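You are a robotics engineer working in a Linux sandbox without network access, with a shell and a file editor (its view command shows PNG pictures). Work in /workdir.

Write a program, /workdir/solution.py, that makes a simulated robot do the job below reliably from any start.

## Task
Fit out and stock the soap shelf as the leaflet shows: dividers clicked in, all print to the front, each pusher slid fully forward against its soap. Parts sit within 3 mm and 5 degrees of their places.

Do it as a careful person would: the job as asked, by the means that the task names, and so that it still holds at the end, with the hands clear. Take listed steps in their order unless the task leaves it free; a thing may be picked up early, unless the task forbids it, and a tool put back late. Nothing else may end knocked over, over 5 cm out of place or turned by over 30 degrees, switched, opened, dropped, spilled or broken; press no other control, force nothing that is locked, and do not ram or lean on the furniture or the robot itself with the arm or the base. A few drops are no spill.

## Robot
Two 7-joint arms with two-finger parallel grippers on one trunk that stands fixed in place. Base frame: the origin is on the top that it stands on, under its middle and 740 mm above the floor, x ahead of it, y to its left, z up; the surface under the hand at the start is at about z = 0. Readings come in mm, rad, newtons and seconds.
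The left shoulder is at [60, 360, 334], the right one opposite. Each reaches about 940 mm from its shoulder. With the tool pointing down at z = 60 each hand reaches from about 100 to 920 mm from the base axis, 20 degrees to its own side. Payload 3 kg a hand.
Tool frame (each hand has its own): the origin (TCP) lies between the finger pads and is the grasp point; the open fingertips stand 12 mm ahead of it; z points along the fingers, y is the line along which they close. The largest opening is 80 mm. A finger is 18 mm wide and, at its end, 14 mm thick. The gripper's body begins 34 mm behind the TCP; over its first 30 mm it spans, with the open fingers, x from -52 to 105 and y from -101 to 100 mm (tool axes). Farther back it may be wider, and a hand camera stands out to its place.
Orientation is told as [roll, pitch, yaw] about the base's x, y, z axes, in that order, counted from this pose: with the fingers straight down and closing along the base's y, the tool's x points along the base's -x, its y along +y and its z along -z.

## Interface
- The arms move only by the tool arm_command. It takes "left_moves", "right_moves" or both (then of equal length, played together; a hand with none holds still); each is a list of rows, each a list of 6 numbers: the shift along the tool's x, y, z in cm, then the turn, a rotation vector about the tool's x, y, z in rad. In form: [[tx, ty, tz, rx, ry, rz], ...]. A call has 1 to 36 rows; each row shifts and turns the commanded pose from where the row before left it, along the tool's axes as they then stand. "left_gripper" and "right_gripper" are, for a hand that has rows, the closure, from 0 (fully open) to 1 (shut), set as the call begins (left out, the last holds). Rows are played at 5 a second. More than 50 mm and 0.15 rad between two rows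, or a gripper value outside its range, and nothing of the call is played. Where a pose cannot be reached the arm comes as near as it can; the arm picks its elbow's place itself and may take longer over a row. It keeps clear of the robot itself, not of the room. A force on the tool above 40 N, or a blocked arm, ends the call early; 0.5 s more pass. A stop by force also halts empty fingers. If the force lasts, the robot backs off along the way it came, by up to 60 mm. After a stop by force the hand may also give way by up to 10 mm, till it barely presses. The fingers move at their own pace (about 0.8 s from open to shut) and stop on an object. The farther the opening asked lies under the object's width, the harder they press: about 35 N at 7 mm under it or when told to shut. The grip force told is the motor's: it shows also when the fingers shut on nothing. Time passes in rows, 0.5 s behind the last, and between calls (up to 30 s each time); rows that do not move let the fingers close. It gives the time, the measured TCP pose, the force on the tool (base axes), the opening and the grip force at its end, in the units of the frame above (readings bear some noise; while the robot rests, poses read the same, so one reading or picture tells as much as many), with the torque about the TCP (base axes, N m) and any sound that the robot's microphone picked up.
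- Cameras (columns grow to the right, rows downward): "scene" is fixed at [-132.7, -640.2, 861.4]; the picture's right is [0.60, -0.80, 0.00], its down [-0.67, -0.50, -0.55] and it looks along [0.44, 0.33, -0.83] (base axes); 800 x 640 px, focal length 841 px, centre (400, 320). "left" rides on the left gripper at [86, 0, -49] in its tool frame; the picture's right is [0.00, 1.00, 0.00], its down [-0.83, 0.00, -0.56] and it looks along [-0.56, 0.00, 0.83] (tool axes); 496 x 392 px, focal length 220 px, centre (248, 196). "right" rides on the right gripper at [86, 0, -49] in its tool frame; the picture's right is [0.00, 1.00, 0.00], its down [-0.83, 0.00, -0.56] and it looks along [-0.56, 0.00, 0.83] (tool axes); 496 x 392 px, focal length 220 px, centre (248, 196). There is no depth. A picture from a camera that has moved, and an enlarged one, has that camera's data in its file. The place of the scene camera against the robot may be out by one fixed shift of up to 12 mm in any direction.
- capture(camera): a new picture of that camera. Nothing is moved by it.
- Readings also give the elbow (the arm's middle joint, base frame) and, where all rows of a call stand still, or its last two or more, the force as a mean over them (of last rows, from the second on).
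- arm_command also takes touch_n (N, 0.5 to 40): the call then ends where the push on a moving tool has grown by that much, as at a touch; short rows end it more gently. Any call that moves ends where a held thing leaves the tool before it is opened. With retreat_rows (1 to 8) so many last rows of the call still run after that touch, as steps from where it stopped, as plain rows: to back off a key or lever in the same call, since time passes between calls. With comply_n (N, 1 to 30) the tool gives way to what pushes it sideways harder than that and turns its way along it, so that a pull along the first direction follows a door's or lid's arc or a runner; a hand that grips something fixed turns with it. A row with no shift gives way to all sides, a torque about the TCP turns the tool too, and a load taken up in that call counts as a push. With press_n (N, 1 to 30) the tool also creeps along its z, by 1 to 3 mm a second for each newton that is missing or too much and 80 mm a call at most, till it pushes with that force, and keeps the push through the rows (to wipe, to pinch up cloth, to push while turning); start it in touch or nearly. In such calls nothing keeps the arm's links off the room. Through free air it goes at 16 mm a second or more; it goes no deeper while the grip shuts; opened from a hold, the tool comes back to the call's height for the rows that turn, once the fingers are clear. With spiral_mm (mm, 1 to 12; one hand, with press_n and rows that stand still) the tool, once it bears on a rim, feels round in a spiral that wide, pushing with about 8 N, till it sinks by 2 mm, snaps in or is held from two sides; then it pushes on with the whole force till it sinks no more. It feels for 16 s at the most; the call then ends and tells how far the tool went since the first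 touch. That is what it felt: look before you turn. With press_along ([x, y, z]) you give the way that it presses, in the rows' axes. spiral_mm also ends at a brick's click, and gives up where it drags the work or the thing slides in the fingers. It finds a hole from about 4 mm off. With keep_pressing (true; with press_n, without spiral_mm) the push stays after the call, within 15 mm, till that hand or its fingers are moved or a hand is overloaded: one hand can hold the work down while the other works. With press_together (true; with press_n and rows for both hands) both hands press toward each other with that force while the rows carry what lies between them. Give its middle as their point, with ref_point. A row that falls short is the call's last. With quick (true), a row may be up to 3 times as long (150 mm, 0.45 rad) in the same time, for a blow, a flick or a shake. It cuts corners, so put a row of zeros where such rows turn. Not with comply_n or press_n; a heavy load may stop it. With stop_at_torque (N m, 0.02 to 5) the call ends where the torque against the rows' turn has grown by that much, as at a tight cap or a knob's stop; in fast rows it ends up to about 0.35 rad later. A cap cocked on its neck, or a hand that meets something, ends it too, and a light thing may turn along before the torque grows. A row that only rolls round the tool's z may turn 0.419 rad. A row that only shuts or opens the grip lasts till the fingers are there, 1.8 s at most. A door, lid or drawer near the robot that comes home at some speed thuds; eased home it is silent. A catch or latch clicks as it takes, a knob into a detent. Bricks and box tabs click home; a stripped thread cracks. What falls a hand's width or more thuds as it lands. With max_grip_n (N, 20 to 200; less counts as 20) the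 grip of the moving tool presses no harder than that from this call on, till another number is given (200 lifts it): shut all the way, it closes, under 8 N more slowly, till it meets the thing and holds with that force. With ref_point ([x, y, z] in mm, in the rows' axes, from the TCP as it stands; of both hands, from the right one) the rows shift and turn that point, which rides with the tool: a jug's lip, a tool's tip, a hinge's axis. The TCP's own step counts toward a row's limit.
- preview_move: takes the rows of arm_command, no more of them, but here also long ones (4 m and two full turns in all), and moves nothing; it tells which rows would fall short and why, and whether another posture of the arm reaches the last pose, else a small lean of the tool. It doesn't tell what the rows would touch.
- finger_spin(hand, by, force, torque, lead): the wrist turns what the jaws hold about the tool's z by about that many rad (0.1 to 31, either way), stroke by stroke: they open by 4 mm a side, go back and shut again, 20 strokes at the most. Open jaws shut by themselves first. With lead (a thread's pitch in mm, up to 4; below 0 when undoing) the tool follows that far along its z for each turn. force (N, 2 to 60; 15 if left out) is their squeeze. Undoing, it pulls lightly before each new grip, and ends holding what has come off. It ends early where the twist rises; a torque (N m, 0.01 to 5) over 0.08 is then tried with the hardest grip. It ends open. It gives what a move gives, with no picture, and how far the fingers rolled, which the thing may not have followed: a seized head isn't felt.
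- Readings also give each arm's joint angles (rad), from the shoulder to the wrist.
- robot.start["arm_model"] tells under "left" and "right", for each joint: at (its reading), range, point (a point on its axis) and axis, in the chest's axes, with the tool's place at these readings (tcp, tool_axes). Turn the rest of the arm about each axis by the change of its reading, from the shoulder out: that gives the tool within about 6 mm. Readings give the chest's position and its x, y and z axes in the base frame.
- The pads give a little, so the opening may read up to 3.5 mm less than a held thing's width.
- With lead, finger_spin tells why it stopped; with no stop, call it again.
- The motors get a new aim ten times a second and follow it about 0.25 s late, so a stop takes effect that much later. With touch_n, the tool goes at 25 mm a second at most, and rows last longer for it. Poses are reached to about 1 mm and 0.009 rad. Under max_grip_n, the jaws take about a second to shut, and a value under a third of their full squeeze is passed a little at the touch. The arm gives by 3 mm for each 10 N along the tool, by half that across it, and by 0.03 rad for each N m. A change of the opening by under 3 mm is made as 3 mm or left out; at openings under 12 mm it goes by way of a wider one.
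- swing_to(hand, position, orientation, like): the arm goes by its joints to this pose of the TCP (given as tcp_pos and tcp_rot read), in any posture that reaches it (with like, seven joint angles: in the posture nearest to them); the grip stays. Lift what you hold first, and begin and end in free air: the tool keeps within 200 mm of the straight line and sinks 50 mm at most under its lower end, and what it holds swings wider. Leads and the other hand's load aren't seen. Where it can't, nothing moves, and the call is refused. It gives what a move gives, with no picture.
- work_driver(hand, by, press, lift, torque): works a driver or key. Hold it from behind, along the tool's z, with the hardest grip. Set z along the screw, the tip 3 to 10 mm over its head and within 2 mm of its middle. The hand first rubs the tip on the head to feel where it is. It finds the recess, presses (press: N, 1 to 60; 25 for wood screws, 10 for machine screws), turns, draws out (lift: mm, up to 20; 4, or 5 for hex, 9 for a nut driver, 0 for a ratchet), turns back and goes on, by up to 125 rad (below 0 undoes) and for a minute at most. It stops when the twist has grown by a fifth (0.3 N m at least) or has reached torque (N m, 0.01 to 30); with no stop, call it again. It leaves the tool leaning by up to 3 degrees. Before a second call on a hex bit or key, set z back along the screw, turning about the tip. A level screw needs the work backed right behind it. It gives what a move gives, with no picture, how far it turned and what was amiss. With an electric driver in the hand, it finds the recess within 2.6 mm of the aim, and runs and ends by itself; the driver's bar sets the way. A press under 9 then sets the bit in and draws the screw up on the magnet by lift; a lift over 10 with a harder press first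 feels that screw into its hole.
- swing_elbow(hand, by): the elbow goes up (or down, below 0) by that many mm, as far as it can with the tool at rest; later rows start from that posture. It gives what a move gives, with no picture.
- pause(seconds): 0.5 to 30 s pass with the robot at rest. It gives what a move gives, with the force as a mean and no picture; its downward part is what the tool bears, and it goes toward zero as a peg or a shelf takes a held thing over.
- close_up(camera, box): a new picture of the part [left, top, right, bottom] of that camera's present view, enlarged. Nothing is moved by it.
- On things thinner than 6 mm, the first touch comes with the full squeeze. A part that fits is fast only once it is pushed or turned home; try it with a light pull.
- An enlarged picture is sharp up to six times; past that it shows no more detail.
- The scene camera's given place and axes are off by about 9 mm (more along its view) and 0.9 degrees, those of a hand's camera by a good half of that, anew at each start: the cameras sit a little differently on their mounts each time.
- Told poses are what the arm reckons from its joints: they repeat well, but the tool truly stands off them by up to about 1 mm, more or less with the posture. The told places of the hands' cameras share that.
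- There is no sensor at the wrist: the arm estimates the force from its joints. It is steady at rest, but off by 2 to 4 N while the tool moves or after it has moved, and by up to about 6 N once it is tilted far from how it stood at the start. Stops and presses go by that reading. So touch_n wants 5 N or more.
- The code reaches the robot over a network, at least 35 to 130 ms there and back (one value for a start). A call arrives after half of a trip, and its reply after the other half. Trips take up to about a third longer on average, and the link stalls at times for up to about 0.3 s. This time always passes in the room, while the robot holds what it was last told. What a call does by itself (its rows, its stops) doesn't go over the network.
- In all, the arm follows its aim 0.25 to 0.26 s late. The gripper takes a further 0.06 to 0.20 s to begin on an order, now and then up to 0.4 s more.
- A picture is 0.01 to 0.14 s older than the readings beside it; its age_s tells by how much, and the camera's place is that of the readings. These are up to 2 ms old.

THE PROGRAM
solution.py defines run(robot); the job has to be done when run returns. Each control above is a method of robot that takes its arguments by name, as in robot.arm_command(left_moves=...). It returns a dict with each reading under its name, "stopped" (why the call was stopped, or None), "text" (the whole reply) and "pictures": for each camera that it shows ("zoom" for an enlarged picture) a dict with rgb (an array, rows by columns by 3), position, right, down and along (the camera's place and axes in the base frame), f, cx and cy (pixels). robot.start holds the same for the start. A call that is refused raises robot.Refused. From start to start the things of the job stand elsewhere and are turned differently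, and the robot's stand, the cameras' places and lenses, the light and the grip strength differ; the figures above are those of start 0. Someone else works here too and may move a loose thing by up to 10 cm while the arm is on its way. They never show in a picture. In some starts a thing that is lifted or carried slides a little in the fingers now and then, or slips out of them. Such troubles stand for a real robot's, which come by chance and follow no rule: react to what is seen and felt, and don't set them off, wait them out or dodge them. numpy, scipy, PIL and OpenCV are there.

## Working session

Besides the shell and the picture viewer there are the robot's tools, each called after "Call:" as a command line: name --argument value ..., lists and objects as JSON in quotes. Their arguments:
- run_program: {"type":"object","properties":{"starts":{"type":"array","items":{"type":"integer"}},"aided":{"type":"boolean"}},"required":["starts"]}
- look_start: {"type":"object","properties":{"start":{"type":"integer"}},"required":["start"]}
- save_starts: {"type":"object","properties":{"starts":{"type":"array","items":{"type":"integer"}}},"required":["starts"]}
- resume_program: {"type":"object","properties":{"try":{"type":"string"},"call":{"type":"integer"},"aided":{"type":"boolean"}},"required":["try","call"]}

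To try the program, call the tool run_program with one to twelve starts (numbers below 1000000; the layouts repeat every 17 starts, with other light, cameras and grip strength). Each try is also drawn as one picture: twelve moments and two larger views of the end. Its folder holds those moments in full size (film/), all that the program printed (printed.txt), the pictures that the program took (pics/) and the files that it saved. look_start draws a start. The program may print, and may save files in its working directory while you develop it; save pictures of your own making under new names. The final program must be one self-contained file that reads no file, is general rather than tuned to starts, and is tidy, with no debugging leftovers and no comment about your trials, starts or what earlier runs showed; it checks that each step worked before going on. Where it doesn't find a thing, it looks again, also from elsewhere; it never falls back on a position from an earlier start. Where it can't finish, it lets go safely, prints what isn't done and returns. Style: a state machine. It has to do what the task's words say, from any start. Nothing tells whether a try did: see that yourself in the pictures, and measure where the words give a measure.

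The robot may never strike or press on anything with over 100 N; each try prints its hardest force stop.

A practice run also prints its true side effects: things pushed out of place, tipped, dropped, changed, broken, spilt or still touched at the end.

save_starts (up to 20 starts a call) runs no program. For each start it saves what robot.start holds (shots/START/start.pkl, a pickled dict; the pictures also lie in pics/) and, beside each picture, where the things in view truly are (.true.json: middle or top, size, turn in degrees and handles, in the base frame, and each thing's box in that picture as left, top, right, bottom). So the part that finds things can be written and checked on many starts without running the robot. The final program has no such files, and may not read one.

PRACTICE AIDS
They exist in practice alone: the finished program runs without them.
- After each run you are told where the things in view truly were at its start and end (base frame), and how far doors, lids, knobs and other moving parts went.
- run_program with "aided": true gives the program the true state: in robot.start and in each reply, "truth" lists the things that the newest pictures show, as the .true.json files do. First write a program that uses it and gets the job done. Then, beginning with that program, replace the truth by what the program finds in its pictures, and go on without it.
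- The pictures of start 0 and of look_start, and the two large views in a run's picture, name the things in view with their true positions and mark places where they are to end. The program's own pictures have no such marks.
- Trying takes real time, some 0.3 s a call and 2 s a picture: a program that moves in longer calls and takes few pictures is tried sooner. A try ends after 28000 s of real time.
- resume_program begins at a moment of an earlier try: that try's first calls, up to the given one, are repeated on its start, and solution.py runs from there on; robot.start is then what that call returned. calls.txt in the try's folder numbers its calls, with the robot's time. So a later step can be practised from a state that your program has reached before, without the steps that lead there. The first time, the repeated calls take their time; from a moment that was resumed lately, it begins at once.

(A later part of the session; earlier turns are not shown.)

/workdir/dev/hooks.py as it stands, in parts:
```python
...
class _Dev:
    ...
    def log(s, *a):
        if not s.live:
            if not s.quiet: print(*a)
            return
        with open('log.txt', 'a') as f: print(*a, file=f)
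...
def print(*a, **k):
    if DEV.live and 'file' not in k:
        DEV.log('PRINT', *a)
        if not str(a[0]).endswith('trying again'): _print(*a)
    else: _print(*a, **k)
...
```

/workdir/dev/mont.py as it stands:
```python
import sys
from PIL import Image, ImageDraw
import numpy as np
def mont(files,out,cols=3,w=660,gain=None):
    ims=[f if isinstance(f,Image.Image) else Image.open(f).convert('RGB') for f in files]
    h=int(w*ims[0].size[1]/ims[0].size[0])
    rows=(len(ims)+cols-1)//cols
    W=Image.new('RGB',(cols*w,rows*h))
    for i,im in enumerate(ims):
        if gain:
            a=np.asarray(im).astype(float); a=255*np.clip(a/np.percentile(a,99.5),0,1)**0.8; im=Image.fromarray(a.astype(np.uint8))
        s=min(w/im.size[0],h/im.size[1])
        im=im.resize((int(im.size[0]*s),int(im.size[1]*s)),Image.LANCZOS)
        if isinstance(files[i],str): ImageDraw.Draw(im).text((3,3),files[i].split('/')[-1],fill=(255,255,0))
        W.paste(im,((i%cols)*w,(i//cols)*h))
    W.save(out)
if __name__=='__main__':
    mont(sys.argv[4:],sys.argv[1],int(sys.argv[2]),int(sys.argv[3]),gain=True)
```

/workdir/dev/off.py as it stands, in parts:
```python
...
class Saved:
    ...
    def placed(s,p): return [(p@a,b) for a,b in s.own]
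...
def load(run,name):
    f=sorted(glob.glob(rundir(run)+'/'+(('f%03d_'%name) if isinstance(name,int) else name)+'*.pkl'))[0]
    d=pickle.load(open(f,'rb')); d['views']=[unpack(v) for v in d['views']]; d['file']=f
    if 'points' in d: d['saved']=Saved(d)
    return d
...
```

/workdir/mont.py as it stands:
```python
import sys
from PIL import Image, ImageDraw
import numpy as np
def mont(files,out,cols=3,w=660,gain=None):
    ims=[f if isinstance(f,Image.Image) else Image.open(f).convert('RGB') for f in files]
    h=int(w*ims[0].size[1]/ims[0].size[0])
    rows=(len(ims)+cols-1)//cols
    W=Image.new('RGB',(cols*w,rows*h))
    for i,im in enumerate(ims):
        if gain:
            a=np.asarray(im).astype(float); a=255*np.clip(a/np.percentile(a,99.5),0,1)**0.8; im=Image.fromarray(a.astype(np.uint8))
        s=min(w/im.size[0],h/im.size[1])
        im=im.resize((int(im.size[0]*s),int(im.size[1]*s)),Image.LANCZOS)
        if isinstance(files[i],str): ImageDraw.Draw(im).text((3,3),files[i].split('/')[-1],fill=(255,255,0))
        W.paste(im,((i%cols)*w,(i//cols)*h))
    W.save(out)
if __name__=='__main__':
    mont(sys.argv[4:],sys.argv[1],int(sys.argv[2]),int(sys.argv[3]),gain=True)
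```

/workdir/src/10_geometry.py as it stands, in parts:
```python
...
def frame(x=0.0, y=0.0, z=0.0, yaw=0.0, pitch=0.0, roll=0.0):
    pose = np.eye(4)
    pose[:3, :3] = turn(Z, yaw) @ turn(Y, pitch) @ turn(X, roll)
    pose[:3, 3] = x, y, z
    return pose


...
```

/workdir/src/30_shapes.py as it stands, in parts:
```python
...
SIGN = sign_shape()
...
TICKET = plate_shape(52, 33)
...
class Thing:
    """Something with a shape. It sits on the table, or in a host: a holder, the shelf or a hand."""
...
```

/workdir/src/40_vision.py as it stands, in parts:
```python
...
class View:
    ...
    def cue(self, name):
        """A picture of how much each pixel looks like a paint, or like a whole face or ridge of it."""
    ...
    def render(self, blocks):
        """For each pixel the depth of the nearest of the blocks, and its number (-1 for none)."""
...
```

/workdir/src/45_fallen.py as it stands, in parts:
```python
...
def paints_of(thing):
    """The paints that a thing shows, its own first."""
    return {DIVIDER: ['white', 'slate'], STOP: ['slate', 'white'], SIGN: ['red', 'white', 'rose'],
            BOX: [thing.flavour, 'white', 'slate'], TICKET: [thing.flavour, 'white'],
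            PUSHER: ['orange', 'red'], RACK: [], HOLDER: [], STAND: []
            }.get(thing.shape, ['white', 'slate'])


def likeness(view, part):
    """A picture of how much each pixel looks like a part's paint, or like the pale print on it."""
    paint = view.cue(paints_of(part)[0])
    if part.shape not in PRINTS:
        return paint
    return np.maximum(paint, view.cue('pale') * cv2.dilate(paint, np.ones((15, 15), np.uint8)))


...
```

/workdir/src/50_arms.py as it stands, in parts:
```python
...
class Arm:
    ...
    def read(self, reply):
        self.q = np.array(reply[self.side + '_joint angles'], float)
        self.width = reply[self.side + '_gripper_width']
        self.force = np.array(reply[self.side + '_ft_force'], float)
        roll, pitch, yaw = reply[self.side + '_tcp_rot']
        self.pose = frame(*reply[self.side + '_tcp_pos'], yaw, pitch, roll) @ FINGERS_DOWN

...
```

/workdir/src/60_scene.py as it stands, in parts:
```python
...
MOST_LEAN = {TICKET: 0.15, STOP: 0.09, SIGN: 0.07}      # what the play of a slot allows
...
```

View /workdir/v/a.png

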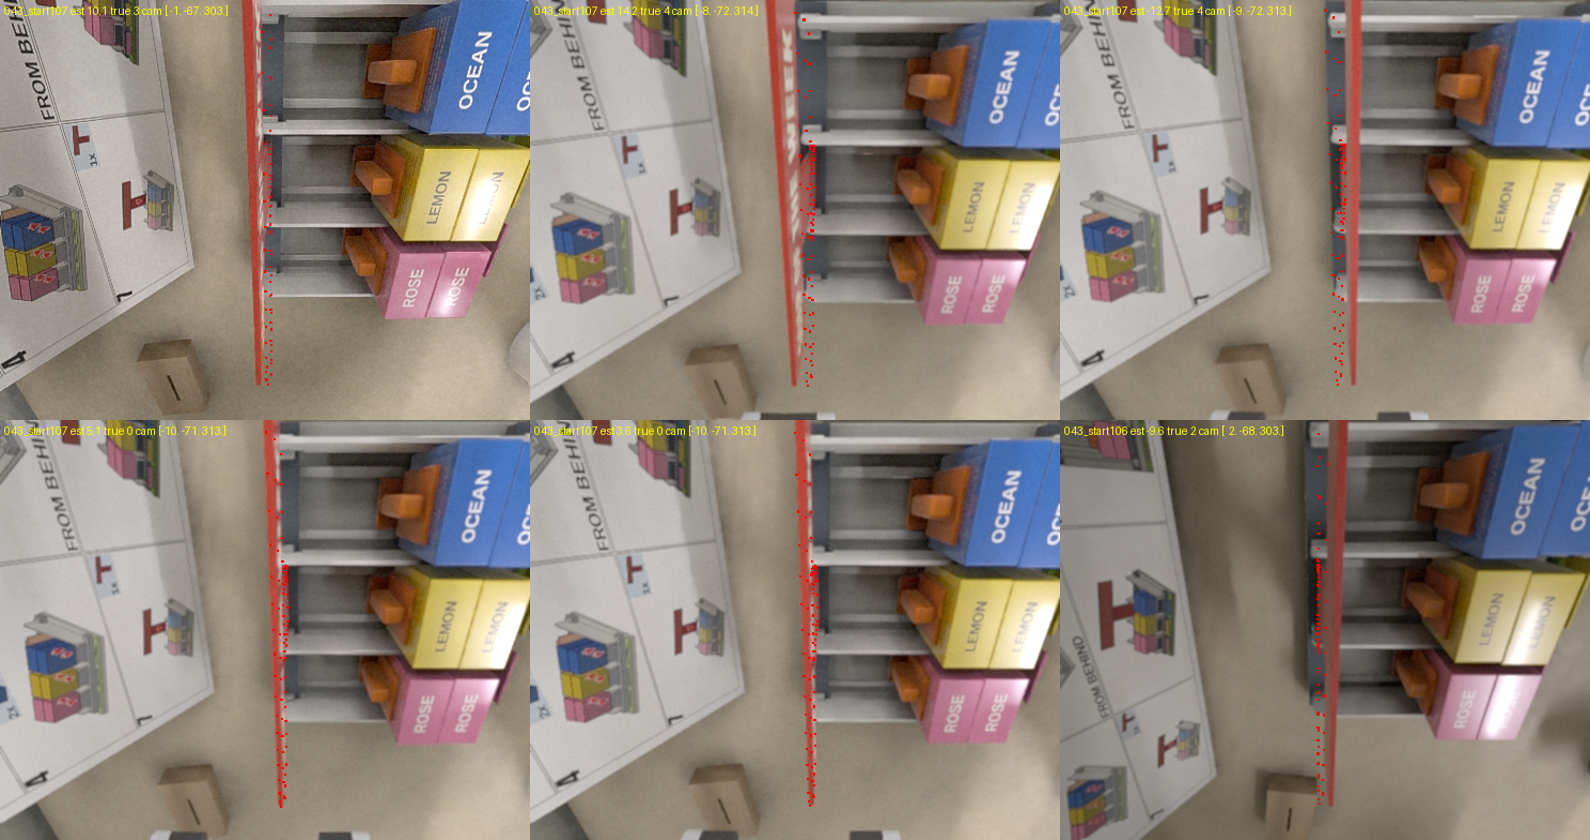

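```bash
cd /workdir/dev && cat > t71.py <<'EOF'
from off import *
import re
rows={'sign':[],'ticket':[]}
for d in sorted(glob.glob('/workdir/runs/04[0-3]*')):
    L=open(d+'/log.txt',errors='replace').read(); seen=set()
    for n,name,est,true in re.findall(r'fit (\d+) lean (sign|\w+ ticket).*\n +LEAN .* (\S+) mm true (\d+)',L):
        if (name,true,round(float(est)/2)) in seen or int(true)>9: continue
        seen.add((name,true,round(float(est)/2)))
        f=load(d,int(n)); v=f['views'][0]; shape=SIGN if name=='sign' else TICKET
        part=Thing(name,shape,f['guess'],None,None if name=='sign' else name.split()[0]); seated=f['guess']
        paint=v.cue(paints_of(part)[0]); like=likeness(v,part); depth=v.render(f['blocks']+v.hands)[0]
        leans=np.linspace(-1.5,1.5,61)*MOST_LEAN[shape]
        masks=[v.render(shape.placed(seated@frame(z=10,pitch=l)@frame(z=-10)))[0]<depth for l in leans]
        out=[]
        for w in (1,0.5,0.35,0):
            votes=2*(paint+w*(like-paint))-1
            out.append(np.degrees(leans[np.argmax([votes[m].sum() for m in masks])]))
        rows[name.split()[-1]].append((int(true)*np.sign(float(est) or 1),*out))
for k,r in rows.items():
    r=np.array(r); print(k,len(r))
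    for t in np.unique(r[:,0]):
        m=r[:,0]==t; print('  true %2d n %2d'%(t,m.sum()),' | '.join('%5.1f %5.1f %5.1f'%(c.min(),np.median(c),c.max()) for c in r[m,1:].T))
EOF
python3 t71.py
```

```text
sign 64
  true -4 n  6  -5.4  -5.1  -5.0 |  -4.0  -3.9  -3.8 |  -4.0  -3.9  -3.8 |  -4.0  -3.9  -3.8
  true -2 n  6  -5.4  -3.7  -3.2 |  -4.2  -2.8  -2.2 |  -4.2  -2.4  -2.2 |  -4.2  -2.4  -2.2
  true -1 n  3  -2.4  -0.8   1.2 |  -1.4  -0.8   1.2 |  -1.4  -0.8   1.2 |  -1.4  -0.8   1.2
  true  0 n 12   0.0   0.4   2.0 |   0.0   0.2   1.0 |   0.0   0.2   1.0 |   0.0   0.2   1.0
  true  1 n 12   0.6   1.8   2.8 |   0.6   1.0   1.8 |   0.6   1.0   1.8 |   0.6   1.0   1.8
  true  2 n  9   1.8   2.6   5.2 |   1.8   2.6   4.2 |   1.8   2.6   4.2 |   1.8   2.6   4.2
  true  3 n  6   3.0   4.0   4.8 |   2.6   3.0   4.6 |   2.6   3.0   3.6 |   2.6   3.0   3.6
  true  4 n 10   5.0   5.4   5.6 |   3.8   4.1   5.4 |   3.8   4.1   4.4 |   3.8   4.1   4.4
ticket 101
  true -8 n  6 -10.7 -10.3  -9.5 | -10.7 -10.3  -9.5 | -10.7 -10.3  -9.5 | -10.7 -10.3  -9.5
  true -7 n  2  -9.5  -0.6   8.2 |  -9.5  -0.6   8.2 |  -9.5  -0.6   8.2 |  -9.5  -0.6   8.2
  true -6 n  1  -7.7  -7.7  -7.7 |  -7.7  -7.7  -7.7 |  -7.7  -7.7  -7.7 |  -7.7  -7.7  -7.7
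  true -5 n  5  -8.2  -7.3  -6.4 |  -8.2  -7.3  -6.4 |  -8.2  -7.3  -6.4 |  -8.2  -7.3  -6.4
  true -4 n  3  -5.2  -4.7  -4.3 |  -5.2  -4.7  -4.3 |  -5.2  -4.7  -4.3 |  -5.2  -4.7  -4.3
  true -3 n 10  -5.6  -4.7  -3.9 |  -5.6  -4.7  -3.9 |  -5.6  -4.7  -3.9 |  -5.6  -4.7  -3.9
  true -2 n  5  -5.2  -4.3  -3.9 |  -4.3  -4.3  -3.9 |  -4.3  -4.3  -3.9 |  -4.3  -4.3  -3.9
  true  0 n 35  -2.6   0.0   2.6 |  -2.6   0.0   2.6 |  -2.6   0.0   2.6 |  -2.6   0.0   2.6
  true  2 n  7   2.6   3.4   4.3 |   2.6   3.4   4.3 |   2.6   3.4   4.3 |   2.6   3.4   4.3
  true  3 n  5   3.9   4.7   5.6 |   3.9   4.7   5.6 |   3.9   4.7   5.6 |   3.9   4.7   5.6
  true  4 n  4   5.6   6.0   6.4 |   5.6   6.0   6.4 |   5.6   6.0   6.4 |   5.6   6.0   6.4
  true  5 n  6   5.2   6.4   8.2 |   5.2   6.4   8.2 |   5.2   6.4   8.2 |   5.2   6.4   8.2
  true  6 n  2   7.3   7.7   8.2 |   7.3   7.7   8.2 |   7.3   7.7   8.2 |   7.3   7.7   8.2
  true  7 n  1   7.7   7.7   7.7 |   7.7   7.7   7.7 |   7.7   7.7   7.7 |   7.7   7.7   7.7
  true  8 n  9   8.6  10.3  12.9 |   8.6  10.3  12.9 |   8.6  10.3  12.9 |   9.0  10.3  12.9
```

```bash
cd /workdir && for f in runs/04[0-3]*; do echo $(basename $f) $(grep -aE "LEAN sign|glide.* w 3[34]\.[0-9] \{'touch" $f/log.txt | awk '/LEAN/{printf "%s(%s) ", $3,$6; r=0} /glide/{if(!r) printf "R "; r=1}'); done | grep "(" | cut -c1-260; n=$(grep -an "^== straighten  call 935" runs/043_start107/log.txt | cut -d: -f1); sed -n "$n,$((n+16))p" runs/043_start107/log.txt | cut -c1-170
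```

```text
040_start34 0.1(0) 0.1(0) 0.1(0) 0.2(0)
040_start36 -0.2(0) -0.1(0) -0.2(0)
040_start37 9.7(4) 9.8(4) R 9.9(4) R 4.0(1) 4.0(1) 4.8(1) 4.3(2) 4.3(2) R 6.4(2) R 0.4(0)
040_start42 8.5(2) 5.0(2) R 2.1(1)
040_start44 -10.1(4) -10.0(4) R -0.3(1)
040_start45 9.8(2)
040_start49 6.4(3) 8.0(3) 10.0(4) R 5.4(2) R 2.0(1)
041_start52 -13.7(4) -12.7(4) -12.7(4) R 5.1(1) R -0.0(0)
041_start53 -8.6(2) R 2.5(1)
041_start54 13.7(4) 13.7(4) R 13.7(4) R 2.0(0)
041_start56 -12.7(4) -13.2(4) -13.2(4) -13.2(4) R 13.7(4) R 0.5(0)
042_start68 -2.0(1) -2.0(1) -2.5(1) -6.1(1) R 2.5(1)
043_start100 13.7(4) 13.2(4) R 2.0(1)
043_start101 5.1(2) 5.1(2) 9.6(2) 10.1(3) 12.7(4) 12.7(4) 13.2(4) 13.2(4) 13.2(4) R 4.6(1) R 4.1(1) R 0.0(0)
043_start103 13.2(4) 13.7(4) R 1.5(1)
043_start104 7.6(3) 8.6(3) R 1.5(0)
043_start105 -9.1(2) -9.1(2) R 2.0(0)
043_start106 -9.6(2) -9.6(2) -8.1(2) -13.7(2) -11.7(2) -8.6(2) -8.1(2) -7.6(2) -8.1(2) R 14.2(4) R 4.6(1) R 6.6(2) R 13.2(4) R 13.7(4) R 0.5(0)
043_start107 10.1(3) 12.2(3) 14.2(4) 14.2(4) 14.2(4) 14.2(4) R 6.1(1) R 7.1(1) R 14.2(4) R -12.7(4) R 5.1(0) R 7.1(1) 6.6(1) R -11.2(4) R 3.6(0)
== straighten  call 935 t=1362 real=705
    glide r [250.1 150.8  64.9] err [0.7 0.4 0. ] [ 2. -2. -1.] F [ 1. -1.  1.] w 0.0  
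    glide r [250.1 150.8  52.9] err [ 0.  -0.1  0.1] [ 2. -2. -1.] F [-0. -0. -0.] w 0.0 {'touch_n': 7} 
    glide r [242.5 150.8  52.9] err [-0.6 -0.2 -1.1] [-4.  4. -1.] F [ 1.  0. -2.] w 0.0 {'touch_n': 7} 
   nudged lemon ticket 1.0 [241.9 150.6  51.8] [ 3.14 -0.01  0.16]
    glide r [247.7 150.8  52.9] err [ 0.2 -0.3  0.3] [ 2. -3. -1.] F [-0.  0. -3.] w 0.0  
    glide r [247.9 150.5 123.2] err [-0.1 -0.7 -0.2] [0. 0. 0.] F [ 1. -0. -2.] w 0.0  
== gauge  call 945 t=1382 real=711
   fit 189 shelf sup 0.85 n 229 d [-0.27 -0.51  0.69] [0.2 0.6 3.3]
   fit 190 lean sign sup 0.86 n 443 d [ 0.02 -1.23  0.06] [ 0.3 71.2 -0.4]
   LEAN sign 14.2 mm true 4
   fit 191 shelf sup 0.85 n 502 d [ 0.38  0.39 -0.17] [-0.1 -0.9 -3.7]
   fit 192 lean front stop sup 0.78 n 199 d [ 0.19 -0.16  0.16] [-0.9 18.4  2.6]
   LEAN front stop 0.9 mm true 0
   fit 193 lean front stop sup 0.86 n 153 d [-0.09  1.    0.3 ] [0.9 0.2 0.1]
   LEAN front stop -0.1 mm true 0
   fit 194 lean front stop sup 0.79 n 168 d [0.02 0.28 0.06] [ 0.7 75.6 -0.6]
```

```bash
cd /workdir && sed -n 1,131p src/10_geometry.py | grep -vE '^\s*$' | sed -n 1,105p
```

```text
# ---------------------------------------------------------------------------------- geometry
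X, Y, Z = np.eye(3)
FINGERS_DOWN = np.diag([-1.0, 1.0, -1.0, 1.0])
def unit(v):
    return v / np.linalg.norm(v, axis=-1, keepdims=True)
def turn(axis, angle):
    """Rotation matrices about a unit axis, for one angle or an array of them."""
    k = np.cross(np.eye(3), axis)
    a = np.asarray(angle, float)[..., None, None]
    return np.eye(3) + np.sin(a) * k + (1 - np.cos(a)) * (k @ k)
def times(matrices, vectors):
    return (matrices @ vectors[..., None])[..., 0]
def frame(x=0.0, y=0.0, z=0.0, yaw=0.0, pitch=0.0, roll=0.0):
    pose = np.eye(4)
    pose[:3, :3] = turn(Z, yaw) @ turn(Y, pitch) @ turn(X, roll)
    pose[:3, 3] = x, y, z
    return pose
def nudge(step):
    """The pose of a shift and a rotation vector."""
    pose = np.eye(4)
    pose[:3, :3] = cv2.Rodrigues(np.asarray(step[3:6], float))[0]
    pose[:3, 3] = step[:3]
    return pose
def step_of(pose):
    return np.r_[pose[:3, 3], Rotation.from_matrix(pose[:3, :3]).as_rotvec()]
def inverse(pose):
    out = np.eye(4)
    out[:3, :3] = pose[:3, :3].T
    out[:3, 3] = -pose[:3, :3].T @ pose[:3, 3]
    return out
def apply(pose, points):
    return np.asarray(points, float) @ pose[:3, :3].T + pose[:3, 3]
def between(a, b, share):
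    pose = a @ nudge(np.r_[0, 0, 0, step_of(inverse(a) @ b)[3:] * share])
    pose[:3, 3] += (b[:3, 3] - a[:3, 3]) * share
    return pose
def raised(pose, dz):
    return frame(z=dz) @ pose
def yaw_of(pose):
    return np.arctan2(pose[1, 0], pose[0, 0])
def angles_of(pose):
    """Roll, pitch and yaw."""
    yaw = yaw_of(pose)
    rest = turn(Z, -yaw) @ pose[:3, :3]
    return [np.arctan2(-rest[1, 2], rest[1, 1]), np.arctan2(-rest[2, 0], rest[0, 0]), yaw]
def on_table(pose):
    return frame(*pose[:2, 3], 0, yaw_of(pose))
def upright(pose):
    return pose[2, 2] > 0.998
def apart(a, b):
    """Distance and angle between two poses."""
    step = step_of(inverse(a) @ b)
    return np.linalg.norm(step[:3]), np.linalg.norm(step[3:])
def orthonormal(matrix):
    u, _, vt = np.linalg.svd(matrix)
    return u @ vt
def ramp(value, nothing, full):
    return np.clip((value - nothing) / (full - nothing), 0, 1)
class Solids:
    """Blocks (x0, x1, y0, y1, z0, z1), each given with the pose of its frame."""
    def __init__(self, posed_blocks):
        poses = np.array([inverse(pose) for pose, _ in posed_blocks], np.float32)
        blocks = np.array([block for _, block in posed_blocks], np.float32)
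        self.rot = poses[:, :3, :3].reshape(-1, 3).T
        self.shift = (poses[:, :3, 3] - (blocks[:, 0::2] + blocks[:, 1::2]) / 2)
        self.half = (blocks[:, 1::2] - blocks[:, 0::2]) / 2
    def local(self, points):
        flat = np.asarray(points, np.float32) @ self.rot
        return flat.reshape(*flat.shape[:-1], len(self.half), 3) + self.shift
    def gaps(self, points):
        """Signed distance of each point from each block."""
        x, y, z = np.moveaxis(abs(self.local(points)) - self.half, -1, 0)
        outside = np.maximum(x, 0) ** 2 + np.maximum(y, 0) ** 2 + np.maximum(z, 0) ** 2
        return np.sqrt(outside) + np.minimum(np.maximum(np.maximum(x, y), z), 0)
    def distance(self, points):
        points = np.asarray(points)
        if points.size * len(self.half) > 1e6 and len(points) > 1:
            return np.concatenate([self.distance(half) for half in np.array_split(points, 2)])
        return self.gaps(points).min(-1)
    def hide(self, points, eye):
        """Which of the points cannot be seen from the eye."""
        start = self.local(points)
        ray = self.local(eye) - start
        ray[abs(ray) < 1e-6] = 1e-6
        a, b = (0.3 - self.half - start) / ray, (self.half - 0.3 - start) / ray
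        enter, leave = np.minimum(a, b).max(-1), np.maximum(a, b).min(-1)
        return ((leave > np.maximum(enter, 0)) & (enter < 1)).any(-1)
```

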